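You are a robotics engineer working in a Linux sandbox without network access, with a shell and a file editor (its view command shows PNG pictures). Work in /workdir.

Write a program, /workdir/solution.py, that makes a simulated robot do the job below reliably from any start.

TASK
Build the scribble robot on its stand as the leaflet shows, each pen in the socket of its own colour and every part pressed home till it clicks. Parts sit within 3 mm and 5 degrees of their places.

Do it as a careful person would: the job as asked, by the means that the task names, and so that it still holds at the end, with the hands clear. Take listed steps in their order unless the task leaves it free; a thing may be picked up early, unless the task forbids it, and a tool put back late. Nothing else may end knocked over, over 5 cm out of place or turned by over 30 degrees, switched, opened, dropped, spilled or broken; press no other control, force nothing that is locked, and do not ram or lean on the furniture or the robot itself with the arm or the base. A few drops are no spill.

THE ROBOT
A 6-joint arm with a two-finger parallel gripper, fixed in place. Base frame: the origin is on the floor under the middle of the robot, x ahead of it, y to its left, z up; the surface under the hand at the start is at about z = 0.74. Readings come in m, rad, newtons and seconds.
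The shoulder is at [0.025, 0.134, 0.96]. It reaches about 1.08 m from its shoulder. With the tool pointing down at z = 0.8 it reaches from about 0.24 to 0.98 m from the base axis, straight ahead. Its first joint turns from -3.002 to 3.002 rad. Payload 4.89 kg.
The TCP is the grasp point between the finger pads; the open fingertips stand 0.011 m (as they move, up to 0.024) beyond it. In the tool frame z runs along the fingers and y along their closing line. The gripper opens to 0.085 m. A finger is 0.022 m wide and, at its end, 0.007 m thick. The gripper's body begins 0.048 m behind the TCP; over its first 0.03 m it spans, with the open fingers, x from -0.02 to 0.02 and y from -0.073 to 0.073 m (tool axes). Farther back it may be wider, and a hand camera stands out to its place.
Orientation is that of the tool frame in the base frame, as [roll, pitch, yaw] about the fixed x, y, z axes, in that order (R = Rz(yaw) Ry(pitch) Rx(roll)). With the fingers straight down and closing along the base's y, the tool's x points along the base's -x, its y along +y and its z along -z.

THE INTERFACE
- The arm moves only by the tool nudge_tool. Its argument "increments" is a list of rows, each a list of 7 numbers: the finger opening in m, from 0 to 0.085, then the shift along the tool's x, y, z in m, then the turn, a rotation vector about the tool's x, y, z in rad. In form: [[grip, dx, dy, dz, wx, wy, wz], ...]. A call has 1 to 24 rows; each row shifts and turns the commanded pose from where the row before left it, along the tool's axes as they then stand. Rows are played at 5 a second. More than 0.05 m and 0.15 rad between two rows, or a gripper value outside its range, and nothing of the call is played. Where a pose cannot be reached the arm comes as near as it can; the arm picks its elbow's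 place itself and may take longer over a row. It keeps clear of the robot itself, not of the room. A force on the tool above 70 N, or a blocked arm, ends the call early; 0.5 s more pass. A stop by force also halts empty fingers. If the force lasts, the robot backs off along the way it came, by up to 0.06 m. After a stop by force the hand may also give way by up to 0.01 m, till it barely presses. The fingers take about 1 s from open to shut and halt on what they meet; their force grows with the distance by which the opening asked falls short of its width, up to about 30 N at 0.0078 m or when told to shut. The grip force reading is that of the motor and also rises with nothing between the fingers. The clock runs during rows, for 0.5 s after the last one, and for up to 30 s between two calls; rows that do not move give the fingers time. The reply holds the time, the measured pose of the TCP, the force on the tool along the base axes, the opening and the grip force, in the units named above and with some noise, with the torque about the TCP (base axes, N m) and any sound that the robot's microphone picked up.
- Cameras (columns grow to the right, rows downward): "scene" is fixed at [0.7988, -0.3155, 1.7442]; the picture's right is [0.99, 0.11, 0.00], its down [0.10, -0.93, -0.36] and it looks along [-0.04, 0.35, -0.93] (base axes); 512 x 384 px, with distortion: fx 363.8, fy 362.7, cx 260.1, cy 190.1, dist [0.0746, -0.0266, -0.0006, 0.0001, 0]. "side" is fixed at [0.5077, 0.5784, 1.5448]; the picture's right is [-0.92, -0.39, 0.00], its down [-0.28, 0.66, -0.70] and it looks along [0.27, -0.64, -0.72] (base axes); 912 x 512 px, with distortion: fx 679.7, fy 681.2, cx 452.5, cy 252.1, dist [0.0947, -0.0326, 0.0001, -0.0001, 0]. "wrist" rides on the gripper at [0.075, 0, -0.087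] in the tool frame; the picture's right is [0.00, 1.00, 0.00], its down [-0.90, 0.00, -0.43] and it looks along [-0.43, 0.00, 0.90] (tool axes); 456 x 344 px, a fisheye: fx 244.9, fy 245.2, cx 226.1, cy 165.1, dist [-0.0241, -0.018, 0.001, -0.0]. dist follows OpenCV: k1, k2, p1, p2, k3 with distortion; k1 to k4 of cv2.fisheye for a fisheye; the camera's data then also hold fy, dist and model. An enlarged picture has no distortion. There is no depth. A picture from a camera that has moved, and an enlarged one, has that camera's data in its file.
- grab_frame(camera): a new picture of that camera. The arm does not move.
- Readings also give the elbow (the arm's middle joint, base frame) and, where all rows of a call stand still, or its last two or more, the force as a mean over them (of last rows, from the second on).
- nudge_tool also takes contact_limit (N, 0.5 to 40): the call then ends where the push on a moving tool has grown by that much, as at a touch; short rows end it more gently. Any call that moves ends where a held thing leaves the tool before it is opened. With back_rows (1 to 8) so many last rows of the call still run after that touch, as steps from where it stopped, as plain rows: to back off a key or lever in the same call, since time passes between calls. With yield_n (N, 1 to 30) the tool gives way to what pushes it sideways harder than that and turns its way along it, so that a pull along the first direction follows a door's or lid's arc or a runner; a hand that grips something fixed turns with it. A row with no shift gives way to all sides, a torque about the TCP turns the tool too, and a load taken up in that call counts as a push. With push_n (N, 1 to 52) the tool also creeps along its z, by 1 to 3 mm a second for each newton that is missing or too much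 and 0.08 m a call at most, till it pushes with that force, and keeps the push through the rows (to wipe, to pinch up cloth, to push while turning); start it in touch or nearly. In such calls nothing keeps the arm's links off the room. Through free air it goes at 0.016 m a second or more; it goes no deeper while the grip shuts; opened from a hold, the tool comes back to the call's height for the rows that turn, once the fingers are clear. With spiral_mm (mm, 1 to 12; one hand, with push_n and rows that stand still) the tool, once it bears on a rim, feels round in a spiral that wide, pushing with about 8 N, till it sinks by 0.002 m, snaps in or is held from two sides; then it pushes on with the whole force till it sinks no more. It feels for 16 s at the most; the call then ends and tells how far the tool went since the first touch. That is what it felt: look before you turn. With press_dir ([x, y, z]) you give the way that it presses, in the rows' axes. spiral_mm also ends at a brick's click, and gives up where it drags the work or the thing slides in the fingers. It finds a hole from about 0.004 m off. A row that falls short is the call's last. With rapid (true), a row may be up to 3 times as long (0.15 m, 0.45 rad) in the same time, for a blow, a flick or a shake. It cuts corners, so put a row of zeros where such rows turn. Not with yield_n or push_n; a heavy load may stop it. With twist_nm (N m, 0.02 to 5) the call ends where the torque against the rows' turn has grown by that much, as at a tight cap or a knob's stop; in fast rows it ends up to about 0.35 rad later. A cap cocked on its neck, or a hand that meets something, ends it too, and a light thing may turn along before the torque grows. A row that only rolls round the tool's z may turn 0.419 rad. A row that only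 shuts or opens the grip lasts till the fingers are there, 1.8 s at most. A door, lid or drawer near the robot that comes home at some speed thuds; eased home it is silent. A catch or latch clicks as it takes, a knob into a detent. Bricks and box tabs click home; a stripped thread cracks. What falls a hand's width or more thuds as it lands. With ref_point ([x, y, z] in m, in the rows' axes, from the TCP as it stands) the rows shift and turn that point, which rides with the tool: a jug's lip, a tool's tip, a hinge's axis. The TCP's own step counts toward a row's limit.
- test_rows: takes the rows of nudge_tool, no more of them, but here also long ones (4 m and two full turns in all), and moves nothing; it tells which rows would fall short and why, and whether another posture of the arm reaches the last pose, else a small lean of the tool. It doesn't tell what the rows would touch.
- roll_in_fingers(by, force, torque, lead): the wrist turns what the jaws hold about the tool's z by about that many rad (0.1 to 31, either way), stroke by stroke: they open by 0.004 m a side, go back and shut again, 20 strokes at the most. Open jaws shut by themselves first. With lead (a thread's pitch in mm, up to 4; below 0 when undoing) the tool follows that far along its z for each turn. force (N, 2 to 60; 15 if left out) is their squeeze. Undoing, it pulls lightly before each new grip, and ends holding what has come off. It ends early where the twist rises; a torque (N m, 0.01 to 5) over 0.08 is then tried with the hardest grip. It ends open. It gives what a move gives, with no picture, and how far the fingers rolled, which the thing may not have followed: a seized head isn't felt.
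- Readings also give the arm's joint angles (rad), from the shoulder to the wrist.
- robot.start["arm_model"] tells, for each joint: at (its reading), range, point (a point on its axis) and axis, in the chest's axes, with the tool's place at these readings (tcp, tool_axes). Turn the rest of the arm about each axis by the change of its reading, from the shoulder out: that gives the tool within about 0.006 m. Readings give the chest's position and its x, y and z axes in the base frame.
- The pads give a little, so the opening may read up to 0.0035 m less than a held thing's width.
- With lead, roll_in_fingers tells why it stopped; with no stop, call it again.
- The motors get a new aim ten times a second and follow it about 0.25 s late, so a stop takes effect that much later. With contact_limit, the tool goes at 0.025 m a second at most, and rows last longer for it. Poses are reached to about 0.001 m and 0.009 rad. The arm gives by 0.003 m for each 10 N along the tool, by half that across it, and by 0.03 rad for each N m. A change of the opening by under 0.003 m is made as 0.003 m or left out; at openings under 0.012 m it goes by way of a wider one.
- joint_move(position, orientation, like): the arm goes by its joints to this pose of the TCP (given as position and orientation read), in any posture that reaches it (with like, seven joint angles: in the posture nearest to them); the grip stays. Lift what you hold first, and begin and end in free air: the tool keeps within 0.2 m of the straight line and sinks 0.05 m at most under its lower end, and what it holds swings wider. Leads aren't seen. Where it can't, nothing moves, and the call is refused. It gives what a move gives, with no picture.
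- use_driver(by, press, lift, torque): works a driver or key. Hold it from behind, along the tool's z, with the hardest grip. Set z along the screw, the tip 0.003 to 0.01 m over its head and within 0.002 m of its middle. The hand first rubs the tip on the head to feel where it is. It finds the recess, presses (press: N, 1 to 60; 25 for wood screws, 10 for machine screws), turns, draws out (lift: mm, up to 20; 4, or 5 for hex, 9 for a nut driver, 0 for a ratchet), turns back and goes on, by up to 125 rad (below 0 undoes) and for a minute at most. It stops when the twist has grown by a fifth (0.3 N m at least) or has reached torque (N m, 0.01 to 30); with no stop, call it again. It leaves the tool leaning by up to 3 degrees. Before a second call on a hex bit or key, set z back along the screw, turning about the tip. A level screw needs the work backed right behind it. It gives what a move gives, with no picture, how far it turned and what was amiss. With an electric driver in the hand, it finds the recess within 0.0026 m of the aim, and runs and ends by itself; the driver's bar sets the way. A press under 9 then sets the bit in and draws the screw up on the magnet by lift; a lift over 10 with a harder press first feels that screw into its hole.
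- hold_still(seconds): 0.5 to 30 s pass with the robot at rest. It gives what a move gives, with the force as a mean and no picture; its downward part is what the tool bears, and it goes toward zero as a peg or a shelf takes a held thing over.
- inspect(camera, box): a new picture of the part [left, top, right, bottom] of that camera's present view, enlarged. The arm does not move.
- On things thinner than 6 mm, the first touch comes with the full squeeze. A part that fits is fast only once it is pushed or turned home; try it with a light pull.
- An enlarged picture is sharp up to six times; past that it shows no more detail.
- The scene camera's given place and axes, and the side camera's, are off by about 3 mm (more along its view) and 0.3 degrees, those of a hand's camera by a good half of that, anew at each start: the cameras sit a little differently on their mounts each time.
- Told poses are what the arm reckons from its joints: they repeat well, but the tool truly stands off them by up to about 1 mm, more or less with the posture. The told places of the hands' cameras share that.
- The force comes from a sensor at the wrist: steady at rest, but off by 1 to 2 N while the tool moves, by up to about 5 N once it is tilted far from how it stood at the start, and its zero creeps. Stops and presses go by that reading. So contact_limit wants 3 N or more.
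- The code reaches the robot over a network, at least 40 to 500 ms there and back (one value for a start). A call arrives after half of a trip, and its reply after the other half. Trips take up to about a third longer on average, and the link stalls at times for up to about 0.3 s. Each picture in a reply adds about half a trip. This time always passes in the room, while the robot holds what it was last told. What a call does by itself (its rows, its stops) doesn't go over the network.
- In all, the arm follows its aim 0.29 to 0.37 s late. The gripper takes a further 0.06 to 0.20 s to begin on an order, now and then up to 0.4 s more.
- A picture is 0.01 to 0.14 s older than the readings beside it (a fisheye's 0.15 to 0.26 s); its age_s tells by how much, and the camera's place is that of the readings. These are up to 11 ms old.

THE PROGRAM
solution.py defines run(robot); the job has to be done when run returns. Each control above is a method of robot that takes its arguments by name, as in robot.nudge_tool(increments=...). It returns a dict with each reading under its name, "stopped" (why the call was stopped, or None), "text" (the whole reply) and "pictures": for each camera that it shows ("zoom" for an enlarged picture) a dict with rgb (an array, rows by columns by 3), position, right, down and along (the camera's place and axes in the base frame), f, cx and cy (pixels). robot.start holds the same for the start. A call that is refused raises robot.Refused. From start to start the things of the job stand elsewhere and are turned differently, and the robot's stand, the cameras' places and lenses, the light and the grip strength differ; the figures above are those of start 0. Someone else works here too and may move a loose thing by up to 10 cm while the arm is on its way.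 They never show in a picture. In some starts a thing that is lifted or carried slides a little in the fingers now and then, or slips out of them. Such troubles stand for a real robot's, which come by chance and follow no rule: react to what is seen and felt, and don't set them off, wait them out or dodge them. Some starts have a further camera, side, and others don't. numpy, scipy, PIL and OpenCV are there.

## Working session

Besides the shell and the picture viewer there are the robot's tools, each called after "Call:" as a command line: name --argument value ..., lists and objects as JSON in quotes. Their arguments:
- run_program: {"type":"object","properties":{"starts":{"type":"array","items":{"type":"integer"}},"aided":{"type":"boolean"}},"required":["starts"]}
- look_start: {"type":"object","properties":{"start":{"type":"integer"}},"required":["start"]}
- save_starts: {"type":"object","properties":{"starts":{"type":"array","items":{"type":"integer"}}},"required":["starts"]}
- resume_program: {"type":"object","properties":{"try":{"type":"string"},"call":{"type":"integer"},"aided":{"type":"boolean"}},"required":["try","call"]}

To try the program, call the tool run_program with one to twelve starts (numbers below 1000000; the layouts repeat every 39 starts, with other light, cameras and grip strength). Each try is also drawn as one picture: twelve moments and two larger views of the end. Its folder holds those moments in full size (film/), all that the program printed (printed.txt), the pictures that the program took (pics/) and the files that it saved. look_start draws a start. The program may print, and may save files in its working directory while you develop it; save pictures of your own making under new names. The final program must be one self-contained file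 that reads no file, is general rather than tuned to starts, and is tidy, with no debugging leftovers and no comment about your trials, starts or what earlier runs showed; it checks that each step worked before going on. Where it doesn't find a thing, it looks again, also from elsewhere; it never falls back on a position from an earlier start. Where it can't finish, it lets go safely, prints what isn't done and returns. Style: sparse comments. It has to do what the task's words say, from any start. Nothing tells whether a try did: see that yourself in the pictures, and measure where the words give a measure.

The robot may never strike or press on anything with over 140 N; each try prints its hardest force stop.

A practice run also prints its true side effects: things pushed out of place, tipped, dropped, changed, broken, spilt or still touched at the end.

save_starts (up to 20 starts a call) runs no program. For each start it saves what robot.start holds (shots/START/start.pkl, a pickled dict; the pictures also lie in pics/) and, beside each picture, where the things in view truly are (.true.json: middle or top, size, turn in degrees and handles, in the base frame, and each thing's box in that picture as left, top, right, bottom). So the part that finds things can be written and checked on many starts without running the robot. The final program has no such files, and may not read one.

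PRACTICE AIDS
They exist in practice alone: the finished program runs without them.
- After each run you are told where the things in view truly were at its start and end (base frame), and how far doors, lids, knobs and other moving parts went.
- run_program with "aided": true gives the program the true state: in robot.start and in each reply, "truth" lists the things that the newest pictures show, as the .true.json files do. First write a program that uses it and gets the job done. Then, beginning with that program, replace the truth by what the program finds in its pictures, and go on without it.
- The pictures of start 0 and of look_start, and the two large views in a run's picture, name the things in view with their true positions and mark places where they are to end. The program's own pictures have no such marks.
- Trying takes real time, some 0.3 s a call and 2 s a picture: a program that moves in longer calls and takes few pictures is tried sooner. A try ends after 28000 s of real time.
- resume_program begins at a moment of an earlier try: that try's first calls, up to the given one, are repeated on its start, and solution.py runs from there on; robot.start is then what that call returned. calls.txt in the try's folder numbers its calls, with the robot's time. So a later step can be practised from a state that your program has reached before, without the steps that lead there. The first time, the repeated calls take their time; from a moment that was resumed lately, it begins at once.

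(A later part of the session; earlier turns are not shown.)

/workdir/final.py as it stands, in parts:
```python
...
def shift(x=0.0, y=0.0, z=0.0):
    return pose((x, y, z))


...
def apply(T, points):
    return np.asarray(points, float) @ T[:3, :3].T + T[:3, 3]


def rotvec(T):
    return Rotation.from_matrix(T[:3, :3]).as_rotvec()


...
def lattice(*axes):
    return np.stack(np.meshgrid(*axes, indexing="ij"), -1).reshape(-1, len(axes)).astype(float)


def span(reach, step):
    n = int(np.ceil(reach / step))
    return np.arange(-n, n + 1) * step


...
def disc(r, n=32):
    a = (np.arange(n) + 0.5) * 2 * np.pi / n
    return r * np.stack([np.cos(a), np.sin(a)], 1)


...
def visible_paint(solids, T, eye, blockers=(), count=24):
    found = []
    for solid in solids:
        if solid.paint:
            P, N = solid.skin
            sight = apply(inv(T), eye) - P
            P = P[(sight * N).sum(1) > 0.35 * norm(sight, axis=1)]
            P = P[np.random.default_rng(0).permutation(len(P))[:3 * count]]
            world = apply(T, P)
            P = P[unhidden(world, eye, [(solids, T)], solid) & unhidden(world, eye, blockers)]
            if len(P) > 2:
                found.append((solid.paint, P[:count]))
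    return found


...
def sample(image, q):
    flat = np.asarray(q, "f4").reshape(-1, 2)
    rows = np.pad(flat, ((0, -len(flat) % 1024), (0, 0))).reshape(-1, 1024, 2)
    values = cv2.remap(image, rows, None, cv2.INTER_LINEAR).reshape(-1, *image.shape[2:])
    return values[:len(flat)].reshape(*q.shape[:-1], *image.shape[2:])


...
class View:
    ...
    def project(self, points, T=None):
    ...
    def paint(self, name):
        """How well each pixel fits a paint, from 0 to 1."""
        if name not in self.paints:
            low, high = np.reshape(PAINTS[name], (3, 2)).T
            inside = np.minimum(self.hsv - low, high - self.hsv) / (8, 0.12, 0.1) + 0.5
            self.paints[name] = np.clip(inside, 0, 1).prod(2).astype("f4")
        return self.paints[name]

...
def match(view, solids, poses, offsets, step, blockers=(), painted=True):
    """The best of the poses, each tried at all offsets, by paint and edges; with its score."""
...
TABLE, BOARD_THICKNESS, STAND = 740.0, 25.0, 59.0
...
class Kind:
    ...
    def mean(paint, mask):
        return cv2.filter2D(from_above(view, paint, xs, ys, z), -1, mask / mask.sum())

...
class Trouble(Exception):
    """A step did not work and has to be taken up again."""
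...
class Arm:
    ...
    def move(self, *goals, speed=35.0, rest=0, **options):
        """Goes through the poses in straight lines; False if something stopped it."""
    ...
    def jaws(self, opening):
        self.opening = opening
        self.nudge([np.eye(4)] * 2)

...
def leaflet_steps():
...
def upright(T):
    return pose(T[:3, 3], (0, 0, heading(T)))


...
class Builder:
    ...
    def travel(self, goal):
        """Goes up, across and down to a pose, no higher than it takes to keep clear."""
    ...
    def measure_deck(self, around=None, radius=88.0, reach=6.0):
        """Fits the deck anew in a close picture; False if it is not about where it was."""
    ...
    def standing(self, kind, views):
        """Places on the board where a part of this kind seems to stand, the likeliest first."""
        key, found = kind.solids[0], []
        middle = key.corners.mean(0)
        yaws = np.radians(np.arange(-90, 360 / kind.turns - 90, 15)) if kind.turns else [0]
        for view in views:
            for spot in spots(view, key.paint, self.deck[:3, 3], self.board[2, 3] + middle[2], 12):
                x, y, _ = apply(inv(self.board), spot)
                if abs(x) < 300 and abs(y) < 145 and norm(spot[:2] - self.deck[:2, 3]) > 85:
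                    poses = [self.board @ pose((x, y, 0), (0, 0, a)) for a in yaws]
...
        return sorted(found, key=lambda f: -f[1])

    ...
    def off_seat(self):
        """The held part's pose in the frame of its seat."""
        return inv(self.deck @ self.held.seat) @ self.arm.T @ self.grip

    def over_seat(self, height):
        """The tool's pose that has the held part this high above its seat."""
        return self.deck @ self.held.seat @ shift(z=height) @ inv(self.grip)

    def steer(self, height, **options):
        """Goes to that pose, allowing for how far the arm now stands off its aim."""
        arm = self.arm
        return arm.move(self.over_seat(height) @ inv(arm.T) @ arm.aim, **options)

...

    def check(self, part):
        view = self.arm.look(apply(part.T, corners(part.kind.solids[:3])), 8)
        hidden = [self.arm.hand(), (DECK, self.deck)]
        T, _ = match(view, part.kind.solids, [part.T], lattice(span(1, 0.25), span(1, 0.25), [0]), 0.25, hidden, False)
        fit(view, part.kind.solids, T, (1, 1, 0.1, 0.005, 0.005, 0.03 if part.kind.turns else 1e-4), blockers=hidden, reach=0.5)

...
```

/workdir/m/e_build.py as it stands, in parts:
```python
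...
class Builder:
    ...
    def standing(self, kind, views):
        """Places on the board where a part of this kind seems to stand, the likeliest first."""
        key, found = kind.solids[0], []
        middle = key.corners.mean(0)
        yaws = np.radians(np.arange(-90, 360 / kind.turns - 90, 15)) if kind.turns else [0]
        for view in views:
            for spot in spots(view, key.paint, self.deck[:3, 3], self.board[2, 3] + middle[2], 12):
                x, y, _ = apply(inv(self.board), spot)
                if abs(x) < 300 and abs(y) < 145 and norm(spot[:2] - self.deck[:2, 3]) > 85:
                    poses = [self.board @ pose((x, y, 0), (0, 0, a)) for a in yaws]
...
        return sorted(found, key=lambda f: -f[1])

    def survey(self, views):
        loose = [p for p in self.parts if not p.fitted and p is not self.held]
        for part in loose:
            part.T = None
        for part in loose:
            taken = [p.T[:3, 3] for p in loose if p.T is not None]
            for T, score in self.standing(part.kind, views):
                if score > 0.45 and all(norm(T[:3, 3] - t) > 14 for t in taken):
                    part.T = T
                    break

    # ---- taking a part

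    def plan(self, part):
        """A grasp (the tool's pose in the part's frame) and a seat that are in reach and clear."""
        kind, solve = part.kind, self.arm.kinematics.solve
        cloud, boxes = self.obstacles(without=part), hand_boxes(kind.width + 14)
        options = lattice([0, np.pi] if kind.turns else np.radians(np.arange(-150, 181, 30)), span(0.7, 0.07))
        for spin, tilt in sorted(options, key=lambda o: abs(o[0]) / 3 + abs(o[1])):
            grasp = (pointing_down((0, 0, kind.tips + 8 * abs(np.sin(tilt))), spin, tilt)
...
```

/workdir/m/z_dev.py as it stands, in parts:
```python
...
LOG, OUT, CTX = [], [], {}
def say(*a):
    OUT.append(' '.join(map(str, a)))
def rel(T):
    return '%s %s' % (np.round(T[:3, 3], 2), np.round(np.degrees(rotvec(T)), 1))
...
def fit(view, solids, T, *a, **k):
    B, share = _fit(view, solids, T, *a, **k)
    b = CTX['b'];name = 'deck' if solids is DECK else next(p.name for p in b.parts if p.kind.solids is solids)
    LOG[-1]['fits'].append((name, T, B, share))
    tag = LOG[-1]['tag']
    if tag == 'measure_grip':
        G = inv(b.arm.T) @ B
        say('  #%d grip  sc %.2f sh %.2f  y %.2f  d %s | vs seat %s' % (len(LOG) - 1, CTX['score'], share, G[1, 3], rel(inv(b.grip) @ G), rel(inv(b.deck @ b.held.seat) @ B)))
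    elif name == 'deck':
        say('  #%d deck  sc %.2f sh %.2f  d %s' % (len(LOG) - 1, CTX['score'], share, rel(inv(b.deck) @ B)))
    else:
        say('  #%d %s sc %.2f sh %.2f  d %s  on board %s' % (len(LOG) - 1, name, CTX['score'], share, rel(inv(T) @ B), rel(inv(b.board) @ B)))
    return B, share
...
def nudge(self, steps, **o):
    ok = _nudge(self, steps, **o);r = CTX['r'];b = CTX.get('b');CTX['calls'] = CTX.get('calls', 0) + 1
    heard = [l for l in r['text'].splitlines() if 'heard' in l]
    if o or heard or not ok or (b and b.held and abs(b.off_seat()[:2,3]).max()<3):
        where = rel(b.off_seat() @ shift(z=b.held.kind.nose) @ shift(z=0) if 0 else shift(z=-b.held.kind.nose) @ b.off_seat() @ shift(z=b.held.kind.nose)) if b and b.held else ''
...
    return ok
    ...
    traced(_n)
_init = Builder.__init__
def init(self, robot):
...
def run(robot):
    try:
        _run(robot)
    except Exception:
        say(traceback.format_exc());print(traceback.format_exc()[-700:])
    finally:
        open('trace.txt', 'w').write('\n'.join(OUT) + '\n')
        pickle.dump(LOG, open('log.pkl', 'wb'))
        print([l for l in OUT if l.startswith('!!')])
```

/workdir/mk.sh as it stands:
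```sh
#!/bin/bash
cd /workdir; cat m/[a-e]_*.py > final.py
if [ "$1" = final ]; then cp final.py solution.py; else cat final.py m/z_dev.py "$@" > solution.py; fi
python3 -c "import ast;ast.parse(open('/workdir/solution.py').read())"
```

```bash
cd /workdir && grep err runs/017_start5/trace.txt
```

```text
still [0. 0. 0.] err [ 0.26 -0.14  0.82] [-0.15  0.15 -0.13]
still [0. 0. 0.] err [ 0.26 -0.14  0.82] [-0.15  0.15 -0.13]
down [ 0.  0. -2.] err [ 0.26 -0.04  0.62] [-0.15  0.15 -0.13]
down [ 0.  0. -4.] err [ 0.36 -0.24  0.62] [-0.15  0.15 -0.13]
down [ 0.  0. -6.] err [ 0.26 -0.34  0.62] [-0.15  0.15 -0.13]
down [ 0.  0. -8.] err [ 0.36 -0.04  0.32] [-0.15  0.15 -0.13]
down [  0.   0. -10.] err [ 0.16 -0.34  0.62] [-0.15  0.15 -0.13]
down [  0.   0. -12.] err [ 0.16 -0.34  0.42] [-0.15  0.15 -0.13]
y+down [  0.    0.3 -13. ] err [ 0.06 -0.44  0.32] [-0.15  0.15 -0.13]
y+down [  0.    0.6 -14. ] err [0.36 0.06 0.62] [-0.15  0.15 -0.13]
y+down [  0.    0.9 -15. ] err [ 0.16 -0.44  0.82] [-0.15  0.15 -0.13]
y+down [  0.    1.2 -16. ] err [0.66 0.26 0.72] [-0.15  0.15 -0.13]
y+down [  0.    1.5 -17. ] err [ 0.46 -0.24  0.82] [-0.15  0.15 -0.13]
y-down [  0.    1.2 -18. ] err [0.46 0.06 0.62] [-0.15  0.15 -0.13]
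y-down [  0.    0.9 -19. ] err [ 0.36 -0.74  0.62] [-0.15  0.15 -0.13]
y-down [  0.    0.6 -20. ] err [ 0.46 -0.44  0.72] [-0.15  0.15 -0.13]
y-down [  0.    0.3 -21. ] err [ 0.26 -0.04  0.52] [-0.15  0.15 -0.13]
y-down [  0.   0. -22.] err [0.26 0.46 0.62] [-0.15  0.15 -0.13]
y-down [  0.   -0.3 -23. ] err [-0.04 -0.44  0.52] [-0.15  0.15 -0.13]
y-down [  0.   -0.6 -24. ] err [-0.04 -0.14  0.52] [-0.15  0.15 -0.13]
y-down [  0.   -0.9 -25. ] err [-0.04  0.26  0.52] [-0.15  0.15 -0.13]
x+down [  0.3  -0.9 -26. ] err [ 0.46 -0.14  0.62] [-0.15  0.15 -0.13]
x+down [  0.6  -0.9 -27. ] err [-0.04 -0.04  1.02] [-0.15  0.15 -0.13]
x+down [  0.9  -0.9 -28. ] err [-0.24 -0.04  1.12] [-0.15  0.15 -0.13]
x+down [  1.2  -0.9 -29. ] err [ 0.56 -0.14  0.92] [-0.15  0.15 -0.13]
x+down [  1.5  -0.9 -30. ] err [ 0.16 -0.34  0.92] [-0.15  0.15 -0.13]
x-down [  1.2  -0.9 -31. ] err [ 0.26 -0.34  0.82] [-0.15  0.15 -0.13]
x-down [  0.9  -0.9 -32. ] err [-0.34 -0.04  1.02] [-0.15  0.15 -0.13]
x-down [  0.6  -0.9 -33. ] err [-0.04 -0.14  0.82] [-0.15  0.15 -0.13]
x-down [  0.3  -0.9 -34. ] err [ 0.16 -0.04  0.82] [-0.15  0.15 -0.13]
x-down [  0.   -0.9 -35. ] err [ 0.66 -0.14  0.82] [-0.15  0.15 -0.13]
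updown [  0.   -0.9 -35. ] err [ 0.16 -0.24  0.72] [-0.06  0.23 -0.13]
updown [  0.   -0.9 -35. ] err [ 0.26 -0.34  0.92] [-0.06  0.23 -0.13]
updown [  0.   -0.9 -35. ] err [ 0.46 -0.44  0.32] [-0.06  0.23 -0.13]
updown [  0.   -0.9 -35. ] err [ 0.56 -0.54  0.82] [-0.06  0.23 -0.13]
updown y [  0.   -0.9 -35. ] err [ 0.06 -0.44  0.82] [-0.06  0.23 -0.13]
updown y [  0.   -0.6 -35. ] err [ 0.46 -0.04  0.32] [-0.06  0.23 -0.13]
updown y [  0.   -0.3 -35. ] err [ 0.66 -0.14  0.42] [-0.06  0.23 -0.13]
updown y [  0.   0. -35.] err [-0.14 -0.44  0.72] [-0.06  0.23 -0.13]
cl [  0.   0. -37.] err [-0.04 -0.54  0.52] [-0.15  0.15 -0.13]
cl [  0.   0. -39.] err [-0.04 -0.44  0.52] [-0.15  0.15 -0.13]
cl [  0.   0. -41.] err [-0.14 -0.34  0.62] [-0.15  0.15 -0.13]
cl [  0.   0. -43.] err [ 0.06 -0.44  0.42] [-0.15  0.15 -0.13]
```

```bash
cd /workdir && python3 - <<'E'
s=open('m/e_build.py').read()
a=s.index("    def steer(");b=s.index("    def check(")
s=s[:a]+'''    def steer(self, height):
        """Brings the nose over its socket, as closely as the arm's steps of about 1 mm allow."""
        arm, nose = self.arm, (0, 0, self.held.kind.nose)
        goal = self.over_seat(height)
        arm.move(goal, rest=1)
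        for _ in range(4):
            miss = (apply(goal @ self.grip, nose) - apply(arm.T @ self.grip, nose))[:2]
            if np.abs(miss).max() < 0.58:
                break
            arm.move(shift(*(0.7 * miss * (np.abs(miss) > 0.5))) @ arm.aim, rest=1)

    def insert(self, part):
        arm, kind = self.arm, part.kind
        socket = apply(self.deck @ part.seat, (0, 0, kind.nose + kind.depth))
        self.travel(self.over_seat(kind.depth + 20))
        self.measure_deck(socket, 60)
        self.measure_grip()
        for attempt in range(4):
            arm.move(self.over_seat(kind.depth + 6), rest=1)
            self.measure_deck(socket, 60, 2)
            self.measure_grip(doubt=attempt > 0)
            self.steer(kind.depth + 3)
            clicks = arm.clicks
            arm.move(shift(z=-kind.depth - 5) @ arm.aim, contact_limit=4)
            if self.off_seat()[2, 3] > kind.depth - 3:
                arm.move(shift(z=-6) @ arm.aim, speed=2, contact_limit=6)
            if self.off_seat()[2, 3] < kind.depth - 3:
                break
            arm.move(shift(z=8) @ arm.aim, speed=8)
        else:
            raise Trouble("it did not enter its socket")
        for force in (13, 19, 25, 31):
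            if arm.clicks == clicks:
                arm.move(shift(z=-self.off_seat()[2, 3] - 12) @ arm.aim, speed=3, contact_limit=force)
        if arm.clicks == clicks:
            raise Trouble("it did not click")
        arm.jaws(kind.width + 12)
        self.held, part.fitted = None, True
        arm.move(arm.aim @ shift(z=-45))
        part.T = self.deck @ part.seat
        self.check(part)

'''+s[b:]
s=s.replace('''                    found.append(match(view, kind.solids, poses, lattice(span(16, 1.3), span(16, 1.3), [0]), 1.3))
''','''                    T, score = match(view, kind.solids, poses, lattice(span(16, 1.3), span(16, 1.3), [0]), 1.3)
                    ring = apply(T, np.c_[disc(30), np.full(32, middle[2])])
                    found.append((T, score * (1 - sample(view.paint(key.paint), view.project(ring)).mean()) ** 2))
''')
open('m/e_build.py','w').write(s)
s=open('m/z_dev.py').read()
s=s.replace("""        say('  #%d grip  sc %.2f sh %.2f  y %.2f  d %s | vs seat %s' % (len(LOG) - 1, CTX['score'], share, G[1, 3], rel(inv(b.grip) @ G), rel(inv(b.deck @ b.held.seat) @ B)))""","""        CTX.setdefault('sh', []).append('%.2f/%.2f' % (CTX['score'], share))""")
s=s.replace("_init = Builder.__init__","""_mg = Builder.measure_grip
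def measure_grip(self, *a, **k):
    G = self.grip;CTX['sh'] = []
    try:
        return _mg(self, *a, **k)
    finally:
        D = inv(G) @ self.grip;big = norm(apply(D, (0, 0, self.held.kind.tips + 6)) - (0, 0, self.held.kind.tips + 6)) > 1.2 or norm(rotvec(D)) > .035
        say('  #%d grip' % (len(LOG) - 1), *CTX['sh'], 'd', rel(shift(z=-self.held.kind.tips - 6) @ D @ shift(z=self.held.kind.tips + 6)), '!SLID ' + self.held.name if big else '')
Builder.measure_grip = measure_grip
_init = Builder.__init__""")
s=s.replace("say('    t%.0f' % r['time_s'], o, where, 'F', r['contact_force'], 'gap %.1f' % self.gap, heard, (r['stopped'] or '')[:100])","st = r['stopped'] or ''\n        say('    t%.0f' % r['time_s'], *o.values(), where, 'F', r['contact_force'], 'gap %.1f' % self.gap, *heard, 'touch' if 'as much as was asked' in st else '!STOP ' + st if st else '')")
s=s.replace("say(traceback.format_exc());print(traceback.format_exc()[-700:])","say(traceback.format_exc());print(traceback.format_exc()[-100:]);robot.grab_frame(camera='scene');robot.grab_frame(camera='wrist')")
s=s.replace("print([l for l in OUT if l.startswith('!!')])","print([l[:90] for l in OUT if l.startswith('!!')], 'slid', sum('!SLID' in l for l in OUT), 'snaps', CTX['b'].arm.clicks)")
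s=s.replace("tag = LOG[-1]['tag']\n    if tag == 'measure_grip':","tag = LOG[-1]['tag']\n    if tag == 'measure_grip':")
open('m/z_dev.py','w').write(s)
E
cat > t_survey.py <<'E'
exec(open('final.py').read());import pickle,sys
np.set_printoptions(precision=1,suppress=True,linewidth=200)
for run in sys.argv[1:]:
    L=[l for l in pickle.load(open(f'runs/{run}/log.pkl','rb')) if l['tag']=='overview']
    b=Builder.__new__(Builder);b.deck=L[0]['deck'];b.board=upright(b.deck)@shift(0,-10,-STAND);V=[View(l['pic'],l['T'],l['balance']) for l in L[:2]]
    for p in leaflet_steps():
        if p.name!='second lamp': print(run,p.name,[(apply(inv(b.board),T[:3,3])[:2].round().tolist(),round(float(s),2)) for T,s in b.standing(p.kind,V)[:4]])
E
./mk.sh; python3 t_survey.py 016_start0 016_start28
```

```text
016_start0 motor [([159.0, -80.0], 0.7), ([230.0, 14.0], 0.66), ([-182.0, -132.0], 0.6), ([-257.0, -132.0], 0.53)]
016_start0 weight [([229.0, -80.0], 0.68), ([-288.0, 52.0], 0.22)]
016_start0 switch [([241.0, 15.0], 0.72), ([-284.0, 55.0], 0.44), ([-254.0, -131.0], 0.43), ([-198.0, -131.0], 0.39)]
016_start0 first lamp [([-165.0, -60.0], 0.65), ([-164.0, 10.0], 0.62), ([-241.0, 87.0], 0.34), ([247.0, -79.0], 0.32)]
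016_start0 battery [([167.0, 10.0], 0.69)]
016_start0 purple pen [([-244.0, -24.0], 0.64)]
016_start0 green pen [([-246.0, 97.0], 0.48), ([140.0, 4.0], 0.2), ([139.0, 8.0], 0.19)]
016_start0 blue pen [([-245.0, -84.0], 0.68)]
016_start0 red pen [([-245.0, 36.0], 0.58), ([209.0, 3.0], 0.31)]
016_start28 motor [([159.0, -80.0], 0.72), ([237.0, 14.0], 0.66), ([-183.0, -132.0], 0.64), ([-227.0, -132.0], 0.52)]
016_start28 weight [([229.0, -80.0], 0.71)]
016_start28 switch [([239.0, 14.0], 0.67), ([-280.0, 55.0], 0.47), ([-254.0, -131.0], 0.42), ([-198.0, -132.0], 0.39)]
016_start28 first lamp [([-164.0, -59.0], 0.7), ([-164.0, 10.0], 0.65), ([246.0, -79.0], 0.33), ([-241.0, 87.0], 0.33)]
016_start28 battery [([167.0, 11.0], 0.67)]
016_start28 purple pen [([-246.0, -25.0], 0.66)]
016_start28 green pen [([-245.0, 96.0], 0.47), ([140.0, 3.0], 0.2), ([138.0, 10.0], 0.18)]
016_start28 blue pen [([-245.0, -84.0], 0.68)]
016_start28 red pen [([-246.0, 36.0], 0.56), ([208.0, 2.0], 0.28)]
```

```bash
cd /workdir && python3 - <<'E'
s=open('m/e_build.py').read()
a=s.index("        for part in loose:\n            taken");b=s.index("    # ---- taking a part")
s=s[:a]+'''        found = [(score, part, T) for part in loose for T, score in self.standing(part.kind, views)]
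        for score, part, T in sorted(found, key=lambda f: -f[0]):
            taken = [p.T[:3, 3] for p in loose if p.T is not None]
            if part.T is None and score > 0.35 and all(norm(T[:3, 3] - t) > 14 for t in taken):
                part.T = T

'''+s[b:]
s=s.replace("        return sorted(found, key=lambda f: -f[1])","        return found")
open('m/e_build.py','w').write(s)
E
./mk.sh
```

```text
(no output)
```

Call:
run_program --starts '[0,1,2,3,4,6,7,8,9,10,11,28]'

```text
start 0: the program ran to its end; ended at 285 s after 217 calls; force stops 0; side effects: none; picture: runs/018_start0/film.png
truly, at the start (base frame, m): red felt pen middle [0.665, 0.198, 0.819], turned -45.0 degrees; blue felt pen middle [0.58, 0.113, 0.819], turned -45.0 degrees; green felt pen middle [0.708, 0.24, 0.819], turned -45.0 degrees; purple felt pen middle [0.623, 0.155, 0.819], turned -45.0 degrees; shaker motor middle [0.87, -0.17, 0.782], turned -45.0 degrees; off-centre weight middle [0.926, -0.226, 0.781], turned -45.0 degrees; teal block battery middle [0.937, -0.11, 0.789], turned -45.0 degrees; plug-in switch middle [0.993, -0.159, 0.78], turned -45.0 degrees; plug-in lamp middle [0.654, 0.074, 0.783], turned -45.0 degrees; plug-in lamp middle [0.704, 0.124, 0.783], turned -45.0 degrees
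truly, at the end (base frame, m): red felt pen middle [0.762, 0.008, 0.82], turned -45.0 degrees; blue felt pen middle [0.82, -0.052, 0.82], turned -45.0 degrees; green felt pen middle [0.88, 0.007, 0.82], turned -45.0 degrees; purple felt pen middle [0.822, 0.067, 0.82], turned -45.0 degrees; shaker motor middle [0.821, 0.007, 0.841], turned -46.0 degrees; off-centre weight middle [0.827, 0.001, 0.857], turned -45.0 degrees; teal block battery middle [0.857, 0.043, 0.849], turned -46.0 degrees; plug-in switch middle [0.784, -0.029, 0.839], turned -45.0 degrees; plug-in lamp middle [0.859, -0.031, 0.842], turned -46.0 degrees; plug-in lamp middle [0.783, 0.046, 0.842], turned -46.0 degrees; round deck middle [0.821, 0.007, 0.829], turned -46.0 degrees; scribble robot board middle [0.813, 0.0, 0.782], turned -45.0 degrees; scribble robot leaflet middle [1.027, 0.245, 0.873], turned -46.0 degrees
[] slid 0 snaps 10

start 1: the program ran to its end; ended at 33 s after 20 calls; force stops 0; side effects: none; picture: runs/018_start1/film.png
truly, at the start (base frame, m): red felt pen middle [0.594, 0.198, 0.819], turned -45.0 degrees; blue felt pen middle [0.51, 0.113, 0.819], turned -45.0 degrees; green felt pen middle [0.637, 0.24, 0.819], turned -45.0 degrees; purple felt pen middle [0.552, 0.155, 0.819], turned -45.0 degrees; shaker motor middle [0.799, -0.17, 0.782], turned -45.0 degrees; off-centre weight middle [0.855, -0.226, 0.781], turned -45.0 degrees; teal block battery middle [0.866, -0.11, 0.789], turned -45.0 degrees; plug-in switch middle [0.923, -0.159, 0.78], turned -45.0 degrees; plug-in lamp middle [0.583, 0.074, 0.783], turned -45.0 degrees; plug-in lamp middle [0.633, 0.124, 0.783], turned -45.0 degrees; round deck middle [0.75, 0.007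, 0.829], turned -45.0 degrees; scribble robot board middle [0.742, 0.0, 0.782], turned -45.0 degrees
truly, at the end (base frame, m): red felt pen middle [0.594, 0.198, 0.819], turned -45.0 degrees; blue felt pen middle [0.51, 0.113, 0.819], turned -45.0 degrees; green felt pen middle [0.637, 0.24, 0.819], turned -45.0 degrees; purple felt pen middle [0.552, 0.155, 0.819], turned -45.0 degrees; shaker motor middle [0.799, -0.17, 0.782], turned -45.0 degrees; off-centre weight middle [0.855, -0.226, 0.781], turned -45.0 degrees; teal block battery middle [0.866, -0.11, 0.789], turned -45.0 degrees; plug-in switch middle [0.923, -0.159, 0.78], turned -45.0 degrees; plug-in lamp middle [0.583, 0.074, 0.783], turned -45.0 degrees; plug-in lamp middle [0.633, 0.124, 0.783], turned -45.0 degrees; round deck middle [0.75, 0.007, 0.829], turned -45.0 degrees; scribble robot board middle [0.742, 0.0, 0.782], turned -45.0 degrees; scribble robot leaflet middle [0.957, 0.244, 0.873], turned -58.0 degrees
rt
    raise Trouble("it is not where it was seen")
<run_path>.Trouble: it is not where it was seen

['!! TROUBLE in fetch it is not where it was seen'] slid 0 snaps 0

start 2: the program ran to its end; ended at 305 s after 219 calls; force stops 0; side effects: none; picture: runs/018_start2/film.png
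truly, at the start (base frame, m): red felt pen middle [0.63, 0.163, 0.819], turned -45.0 degrees; blue felt pen middle [0.545, 0.078, 0.819], turned -45.0 degrees; green felt pen middle [0.672, 0.205, 0.819], turned -45.0 degrees; purple felt pen middle [0.587, 0.12, 0.819], turned -45.0 degrees; shaker motor middle [0.834, -0.205, 0.782], turned -45.0 degrees; off-centre weight middle [0.89, -0.261, 0.781], turned -45.0 degrees; teal block battery middle [0.902, -0.145, 0.789], turned -45.0 degrees; plug-in switch middle [0.958, -0.194, 0.78], turned -45.0 degrees; plug-in lamp middle [0.619, 0.039, 0.783], turned -45.0 degrees; plug-in lamp middle [0.668, 0.088, 0.783], turned -45.0 degrees
truly, at the end (base frame, m): red felt pen middle [0.726, -0.028, 0.82], turned -45.0 degrees; blue felt pen middle [0.785, -0.087, 0.82], turned -45.0 degrees; green felt pen middle [0.845, -0.027, 0.82], turned -45.0 degrees; purple felt pen middle [0.785, 0.032, 0.82], turned -36.0 degrees; shaker motor middle [0.785, -0.028, 0.841], turned -44.0 degrees; off-centre weight middle [0.792, -0.034, 0.857], turned -45.0 degrees; teal block battery middle [0.821, 0.008, 0.848], turned -45.0 degrees; plug-in switch middle [0.749, -0.064, 0.839], turned -45.0 degrees; plug-in lamp middle [0.824, -0.066, 0.842], turned -45.0 degrees; plug-in lamp middle [0.747, 0.01, 0.842], turned -45.0 degrees; round deck middle [0.785, -0.028, 0.829], turned -45.0 degrees; scribble robot board middle [0.778, -0.035, 0.782], turned -45.0 degrees; scribble robot leaflet middle [1.036, 0.142, 0.873], turned -59.0 degrees
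[] slid 0 snaps 10

start 3: the program ran to its end; ended at 314 s after 253 calls; force stops 0; side effects: none; picture: runs/018_start3/film.png
truly, at the start (base frame, m): red felt pen middle [0.63, 0.163, 0.819], turned -45.0 degrees; blue felt pen middle [0.545, 0.078, 0.819], turned -45.0 degrees; green felt pen middle [0.672, 0.205, 0.819], turned -45.0 degrees; purple felt pen middle [0.587, 0.12, 0.819], turned -45.0 degrees; shaker motor middle [0.834, -0.205, 0.782], turned -45.0 degrees; off-centre weight middle [0.89, -0.261, 0.781], turned -45.0 degrees; teal block battery middle [0.902, -0.145, 0.789], turned -45.0 degrees; plug-in switch middle [0.958, -0.194, 0.78], turned -45.0 degrees; plug-in lamp middle [0.619, 0.039, 0.783], turned -45.0 degrees; plug-in lamp middle [0.668, 0.088, 0.783], turned -45.0 degrees; round deck middle [0.785, -0.028, 0.829], turned -45.0 degrees; scribble robot board middle [0.778, -0.035, 0.782], turned -45.0 degrees
truly, at the end (base frame, m): red felt pen middle [0.725, -0.028, 0.82], turned -45.0 degrees; blue felt pen middle [0.784, -0.088, 0.82], turned -45.0 degrees; green felt pen middle [0.844, -0.029, 0.82], turned -45.0 degrees; purple felt pen middle [0.786, 0.031, 0.82], turned -46.0 degrees; shaker motor middle [0.785, -0.028, 0.841], turned -46.0 degrees; off-centre weight middle [0.791, -0.035, 0.857], turned -46.0 degrees; teal block battery middle [0.821, 0.006, 0.848], turned -46.0 degrees; plug-in switch middle [0.747, -0.065, 0.839], turned -46.0 degrees; plug-in lamp middle [0.822, -0.067, 0.842], turned -46.0 degrees; plug-in lamp middle [0.747, 0.01, 0.842], turned -46.0 degrees; round deck middle [0.785, -0.028, 0.829], turned -46.0 degrees; scribble robot board middle [0.778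, -0.035, 0.782], turned -45.0 degrees; scribble robot leaflet middle [0.984, 0.217, 0.873], turned -44.0 degrees
[] slid 2 snaps 10

start 4: the program ran to its end; ended at 285 s after 217 calls; force stops 0; side effects: none; picture: runs/018_start4/film.png
truly, at the start (base frame, m): red felt pen middle [0.524, 0.198, 0.819], turned -45.0 degrees; blue felt pen middle [0.439, 0.113, 0.819], turned -45.0 degrees; green felt pen middle [0.566, 0.24, 0.819], turned -45.0 degrees; purple felt pen middle [0.481, 0.155, 0.819], turned -45.0 degrees; shaker motor middle [0.728, -0.17, 0.782], turned -45.0 degrees; off-centre weight middle [0.784, -0.226, 0.781], turned -45.0 degrees; teal block battery middle [0.795, -0.11, 0.789], turned -45.0 degrees; plug-in switch middle [0.852, -0.159, 0.78], turned -45.0 degrees; plug-in lamp middle [0.513, 0.074, 0.783], turned -45.0 degrees; plug-in lamp middle [0.562, 0.124, 0.783], turned -45.0 degrees
truly, at the end (base frame, m): red felt pen middle [0.619, 0.006, 0.82], turned -21.0 degrees; blue felt pen middle [0.679, -0.053, 0.82], turned -45.0 degrees; green felt pen middle [0.738, 0.007, 0.82], turned -45.0 degrees; purple felt pen middle [0.678, 0.066, 0.82], turned -21.0 degrees; shaker motor middle [0.678, 0.007, 0.841], turned -45.0 degrees; off-centre weight middle [0.685, 0.0, 0.857], turned -45.0 degrees; teal block battery middle [0.714, 0.042, 0.848], turned -45.0 degrees; plug-in switch middle [0.642, -0.03, 0.839], turned -45.0 degrees; plug-in lamp middle [0.717, -0.031, 0.842], turned -45.0 degrees; plug-in lamp middle [0.64, 0.045, 0.842], turned -45.0 degrees; round deck middle [0.678, 0.007, 0.829], turned -45.0 degrees; scribble robot board middle [0.672, 0.0, 0.782], turned -45.0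 degrees; scribble robot leaflet middle [0.912, 0.209, 0.873], turned -43.0 degrees
[] slid 0 snaps 10

start 6: the program ran to its end; ended at 337 s after 219 calls; force stops 0; side effects: none; picture: runs/018_start6/film.png
truly, at the start (base frame, m): red felt pen middle [0.665, 0.198, 0.819], turned -45.0 degrees; blue felt pen middle [0.58, 0.113, 0.819], turned -45.0 degrees; green felt pen middle [0.708, 0.24, 0.819], turned -45.0 degrees; purple felt pen middle [0.623, 0.155, 0.819], turned -45.0 degrees; shaker motor middle [0.87, -0.17, 0.782], turned -45.0 degrees; off-centre weight middle [0.926, -0.226, 0.781], turned -45.0 degrees; teal block battery middle [0.937, -0.11, 0.789], turned -45.0 degrees; plug-in switch middle [0.993, -0.159, 0.78], turned -45.0 degrees; plug-in lamp middle [0.654, 0.074, 0.783], turned -45.0 degrees; plug-in lamp middle [0.704, 0.124, 0.783], turned -45.0 degrees
truly, at the end (base frame, m): red felt pen middle [0.761, 0.006, 0.82], turned -44.0 degrees; blue felt pen middle [0.821, -0.052, 0.82], turned -44.0 degrees; green felt pen middle [0.88, 0.008, 0.82], turned -45.0 degrees; purple felt pen middle [0.819, 0.067, 0.82], turned -44.0 degrees; shaker motor middle [0.82, 0.007, 0.841], turned -44.0 degrees; off-centre weight middle [0.827, 0.001, 0.857], turned -44.0 degrees; teal block battery middle [0.855, 0.043, 0.848], turned -44.0 degrees; plug-in switch middle [0.784, -0.03, 0.839], turned -44.0 degrees; plug-in lamp middle [0.859, -0.03, 0.842], turned -44.0 degrees; plug-in lamp middle [0.782, 0.045, 0.842], turned -44.0 degrees; round deck middle [0.82, 0.007, 0.829], turned -44.0 degrees; scribble robot board middle [0.813, 0.0, 0.782], turned -45.0 degrees; scribble robot leaflet middle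 [1.014, 0.258, 0.873], turned -51.0 degrees
[] slid 2 snaps 10

start 7: the program ran to its end; ended at 326 s after 220 calls; force stops 0; side effects: none; picture: runs/018_start7/film.png
truly, at the start (base frame, m): red felt pen middle [0.665, 0.269, 0.819], turned -45.0 degrees; blue felt pen middle [0.58, 0.184, 0.819], turned -45.0 degrees; green felt pen middle [0.708, 0.311, 0.819], turned -45.0 degrees; purple felt pen middle [0.623, 0.226, 0.819], turned -45.0 degrees; shaker motor middle [0.87, -0.099, 0.782], turned -45.0 degrees; off-centre weight middle [0.926, -0.155, 0.781], turned -45.0 degrees; teal block battery middle [0.937, -0.039, 0.789], turned -45.0 degrees; plug-in switch middle [0.993, -0.088, 0.78], turned -45.0 degrees; plug-in lamp middle [0.654, 0.145, 0.783], turned -45.0 degrees; plug-in lamp middle [0.704, 0.194, 0.783], turned -45.0 degrees; round deck middle [0.82, 0.078, 0.829], turned -45.0 degrees
truly, at the end (base frame, m): red felt pen middle [0.76, 0.079, 0.82], turned -46.0 degrees; blue felt pen middle [0.819, 0.019, 0.82], turned -46.0 degrees; green felt pen middle [0.879, 0.078, 0.82], turned -46.0 degrees; purple felt pen middle [0.82, 0.138, 0.82], turned -46.0 degrees; shaker motor middle [0.82, 0.078, 0.841], turned -46.0 degrees; off-centre weight middle [0.826, 0.072, 0.857], turned -46.0 degrees; teal block battery middle [0.855, 0.113, 0.848], turned -45.0 degrees; plug-in switch middle [0.783, 0.042, 0.839], turned -46.0 degrees; plug-in lamp middle [0.782, 0.117, 0.842], turned -46.0 degrees; plug-in lamp middle [0.858, 0.04, 0.842], turned -30.0 degrees; round deck middle [0.82, 0.078, 0.829], turned -46.0 degrees; scribble robot board middle [0.813, 0.071, 0.782], turned -45.0 degrees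; scribble robot leaflet middle [0.965, 0.362, 0.873], turned -30.0 degrees
[] slid 1 snaps 10

start 8: the program ran to its end; ended at 323 s after 202 calls; force stops 0; side effects: none; picture: runs/018_start8/film.png
truly, at the start (base frame, m): red felt pen middle [0.63, 0.092, 0.819], turned -45.0 degrees; blue felt pen middle [0.545, 0.007, 0.819], turned -45.0 degrees; green felt pen middle [0.672, 0.134, 0.819], turned -45.0 degrees; purple felt pen middle [0.587, 0.049, 0.819], turned -45.0 degrees; shaker motor middle [0.834, -0.276, 0.782], turned -45.0 degrees; off-centre weight middle [0.89, -0.332, 0.781], turned -45.0 degrees; teal block battery middle [0.902, -0.216, 0.789], turned -45.0 degrees; plug-in switch middle [0.958, -0.265, 0.78], turned -45.0 degrees; plug-in lamp middle [0.619, -0.032, 0.783], turned -45.0 degrees; plug-in lamp middle [0.668, 0.018, 0.783], turned -45.0 degrees; round deck middle [0.785, -0.099, 0.829], turned -45.0 degrees
truly, at the end (base frame, m): red felt pen middle [0.63, 0.092, 0.819], turned -37.0 degrees; blue felt pen middle [0.784, -0.158, 0.82], turned -45.0 degrees; green felt pen middle [0.844, -0.098, 0.82], turned -45.0 degrees; purple felt pen middle [0.784, -0.039, 0.82], turned -45.0 degrees; shaker motor middle [0.784, -0.098, 0.841], turned -45.0 degrees; off-centre weight middle [0.791, -0.105, 0.857], turned -45.0 degrees; teal block battery middle [0.82, -0.063, 0.848], turned -45.0 degrees; plug-in switch middle [0.748, -0.135, 0.839], turned -45.0 degrees; plug-in lamp middle [0.823, -0.137, 0.842], turned -45.0 degrees; plug-in lamp middle [0.746, -0.06, 0.842], turned -45.0 degrees; round deck middle [0.784, -0.098, 0.829], turned -45.0 degrees; scribble robot board middle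 [0.778, -0.106, 0.782], turned -45.0 degrees; scribble robot leaflet middle [1.047, 0.008, 0.873], turned -47.0 degrees
 Trouble("it did not come out of its holder")
<run_path>.Trouble: it did not come out of its holder

['!! TROUBLE in fetch it did not come out of its holder'] slid 1 snaps 9

start 9: the program ran to its end; ended at 30 s after 20 calls; force stops 0; side effects: none; picture: runs/018_start9/film.png
truly, at the start (base frame, m): red felt pen middle [0.594, 0.269, 0.819], turned -45.0 degrees; blue felt pen middle [0.51, 0.184, 0.819], turned -45.0 degrees; green felt pen middle [0.637, 0.311, 0.819], turned -45.0 degrees; purple felt pen middle [0.552, 0.226, 0.819], turned -45.0 degrees; shaker motor middle [0.799, -0.099, 0.782], turned -45.0 degrees; off-centre weight middle [0.855, -0.155, 0.781], turned -45.0 degrees; teal block battery middle [0.866, -0.039, 0.789], turned -45.0 degrees; plug-in switch middle [0.923, -0.088, 0.78], turned -45.0 degrees; plug-in lamp middle [0.583, 0.145, 0.783], turned -45.0 degrees; plug-in lamp middle [0.633, 0.194, 0.783], turned -45.0 degrees; round deck middle [0.75, 0.078, 0.829], turned -45.0 degrees
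truly, at the end (base frame, m): red felt pen middle [0.594, 0.269, 0.819], turned -45.0 degrees; blue felt pen middle [0.51, 0.184, 0.819], turned -45.0 degrees; green felt pen middle [0.637, 0.311, 0.819], turned -45.0 degrees; purple felt pen middle [0.552, 0.226, 0.819], turned -45.0 degrees; shaker motor middle [0.799, -0.099, 0.782], turned -45.0 degrees; off-centre weight middle [0.855, -0.155, 0.781], turned -45.0 degrees; teal block battery middle [0.866, -0.039, 0.789], turned -45.0 degrees; plug-in switch middle [0.923, -0.088, 0.78], turned -45.0 degrees; plug-in lamp middle [0.583, 0.145, 0.783], turned -45.0 degrees; plug-in lamp middle [0.633, 0.194, 0.783], turned -45.0 degrees; round deck middle [0.75, 0.078, 0.829], turned -45.0 degrees; scribble robot board middle [0.742, 0.071, 0.782], turned -45.0 degrees; scribble robot leaflet middle [0.958, 0.296, 0.873], turned -31.0 degrees
rt
    raise Trouble("it is not where it was seen")
<run_path>.Trouble: it is not where it was seen

['!! TROUBLE in fetch it is not where it was seen'] slid 0 snaps 0

start 10: the program ran to its end; ended at 290 s after 219 calls; force stops 0; side effects: none; picture: runs/018_start10/film.png
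truly, at the start (base frame, m): red felt pen middle [0.594, 0.198, 0.819], turned -45.0 degrees; blue felt pen middle [0.51, 0.113, 0.819], turned -45.0 degrees; green felt pen middle [0.637, 0.24, 0.819], turned -45.0 degrees; purple felt pen middle [0.552, 0.155, 0.819], turned -45.0 degrees; shaker motor middle [0.799, -0.17, 0.782], turned -45.0 degrees; off-centre weight middle [0.855, -0.226, 0.781], turned -45.0 degrees; teal block battery middle [0.866, -0.11, 0.789], turned -45.0 degrees; plug-in switch middle [0.923, -0.159, 0.78], turned -45.0 degrees; plug-in lamp middle [0.583, 0.074, 0.783], turned -45.0 degrees; plug-in lamp middle [0.633, 0.124, 0.783], turned -45.0 degrees; round deck middle [0.75, 0.007, 0.829], turned -45.0 degrees
truly, at the end (base frame, m): red felt pen middle [0.69, 0.007, 0.82], turned -44.0 degrees; blue felt pen middle [0.75, -0.052, 0.82], turned -44.0 degrees; green felt pen middle [0.809, 0.008, 0.82], turned -45.0 degrees; purple felt pen middle [0.749, 0.067, 0.82], turned -44.0 degrees; shaker motor middle [0.75, 0.008, 0.841], turned -44.0 degrees; off-centre weight middle [0.756, 0.001, 0.857], turned -44.0 degrees; teal block battery middle [0.785, 0.043, 0.848], turned -44.0 degrees; plug-in switch middle [0.713, -0.029, 0.839], turned -44.0 degrees; plug-in lamp middle [0.788, -0.03, 0.842], turned -45.0 degrees; plug-in lamp middle [0.711, 0.046, 0.842], turned -44.0 degrees; round deck middle [0.75, 0.008, 0.829], turned -44.0 degrees; scribble robot board middle [0.742, 0.0, 0.782], turned -45.0 degrees; scribble robot leaflet middle [0.931, 0.266, 0.873], turned -49.0 degrees
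[] slid 0 snaps 10

start 11: the program ran to its end; ended at 315 s after 224 calls; force stops 0; side effects: none; picture: runs/018_start11/film.png
truly, at the start (base frame, m): red felt pen middle [0.63, 0.163, 0.819], turned -45.0 degrees; blue felt pen middle [0.545, 0.078, 0.819], turned -45.0 degrees; green felt pen middle [0.672, 0.205, 0.819], turned -45.0 degrees; purple felt pen middle [0.587, 0.12, 0.819], turned -45.0 degrees; shaker motor middle [0.834, -0.205, 0.782], turned -45.0 degrees; off-centre weight middle [0.89, -0.261, 0.781], turned -45.0 degrees; teal block battery middle [0.902, -0.145, 0.789], turned -45.0 degrees; plug-in switch middle [0.958, -0.194, 0.78], turned -45.0 degrees; plug-in lamp middle [0.619, 0.039, 0.783], turned -45.0 degrees; plug-in lamp middle [0.668, 0.088, 0.783], turned -45.0 degrees
truly, at the end (base frame, m): red felt pen middle [0.726, -0.028, 0.82], turned -45.0 degrees; blue felt pen middle [0.785, -0.087, 0.82], turned -37.0 degrees; green felt pen middle [0.845, -0.028, 0.82], turned -45.0 degrees; purple felt pen middle [0.785, 0.032, 0.82], turned -45.0 degrees; shaker motor middle [0.785, -0.028, 0.841], turned -45.0 degrees; off-centre weight middle [0.792, -0.034, 0.857], turned -45.0 degrees; teal block battery middle [0.821, 0.008, 0.848], turned -45.0 degrees; plug-in switch middle [0.748, -0.065, 0.839], turned -44.0 degrees; plug-in lamp middle [0.823, -0.066, 0.842], turned -49.0 degrees; plug-in lamp middle [0.747, 0.01, 0.842], turned -45.0 degrees; round deck middle [0.785, -0.028, 0.829], turned -45.0 degrees; scribble robot board middle [0.778, -0.035, 0.782], turned -45.0 degrees; scribble robot leaflet middle [1.055, 0.127, 0.873], turned -32.0 degrees
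[] slid 0 snaps 10

start 28: the program ran to its end; ended at 296 s after 178 calls; force stops 0; side effects: none; picture: runs/018_start28/film.png
truly, at the start (base frame, m): red felt pen middle [0.7, 0.233, 0.819], turned -45.0 degrees; blue felt pen middle [0.616, 0.148, 0.819], turned -45.0 degrees; green felt pen middle [0.743, 0.276, 0.819], turned -45.0 degrees; purple felt pen middle [0.658, 0.191, 0.819], turned -45.0 degrees; shaker motor middle [0.905, -0.134, 0.782], turned -45.0 degrees; off-centre weight middle [0.961, -0.19, 0.781], turned -45.0 degrees; teal block battery middle [0.972, -0.074, 0.789], turned -45.0 degrees; plug-in switch middle [1.029, -0.124, 0.78], turned -45.0 degrees; plug-in lamp middle [0.689, 0.11, 0.783], turned -45.0 degrees; plug-in lamp middle [0.739, 0.159, 0.783], turned -45.0 degrees
truly, at the end (base frame, m): red felt pen middle [0.7, 0.233, 0.819], turned -45.0 degrees; blue felt pen middle [0.615, 0.148, 0.819], turned -45.0 degrees; green felt pen middle [0.813, 0.18, 0.772], turned 29.0 degrees; purple felt pen middle [0.858, 0.102, 0.82], turned -46.0 degrees; shaker motor middle [0.857, 0.042, 0.841], turned -46.0 degrees; off-centre weight middle [0.863, 0.036, 0.857], turned -46.0 degrees; teal block battery middle [0.893, 0.077, 0.848], turned -46.0 degrees; plug-in switch middle [0.819, 0.006, 0.839], turned -46.0 degrees; plug-in lamp middle [0.894, 0.004, 0.842], turned -46.0 degrees; plug-in lamp middle [0.819, 0.081, 0.842], turned -46.0 degrees; round deck middle [0.857, 0.042, 0.829], turned -46.0 degrees; scribble robot board middle [0.849, 0.035, 0.782], turned -45.0 degrees; scribble robot leaflet middle [1.095, 0.218, 0.873], turned -44.0 degrees
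 raise Trouble("the arm was stopped on its way")
<run_path>.Trouble: the arm was stopped on its way

['!! TROUBLE in insert the arm was stopped on its way'] slid 1 snaps 7
```

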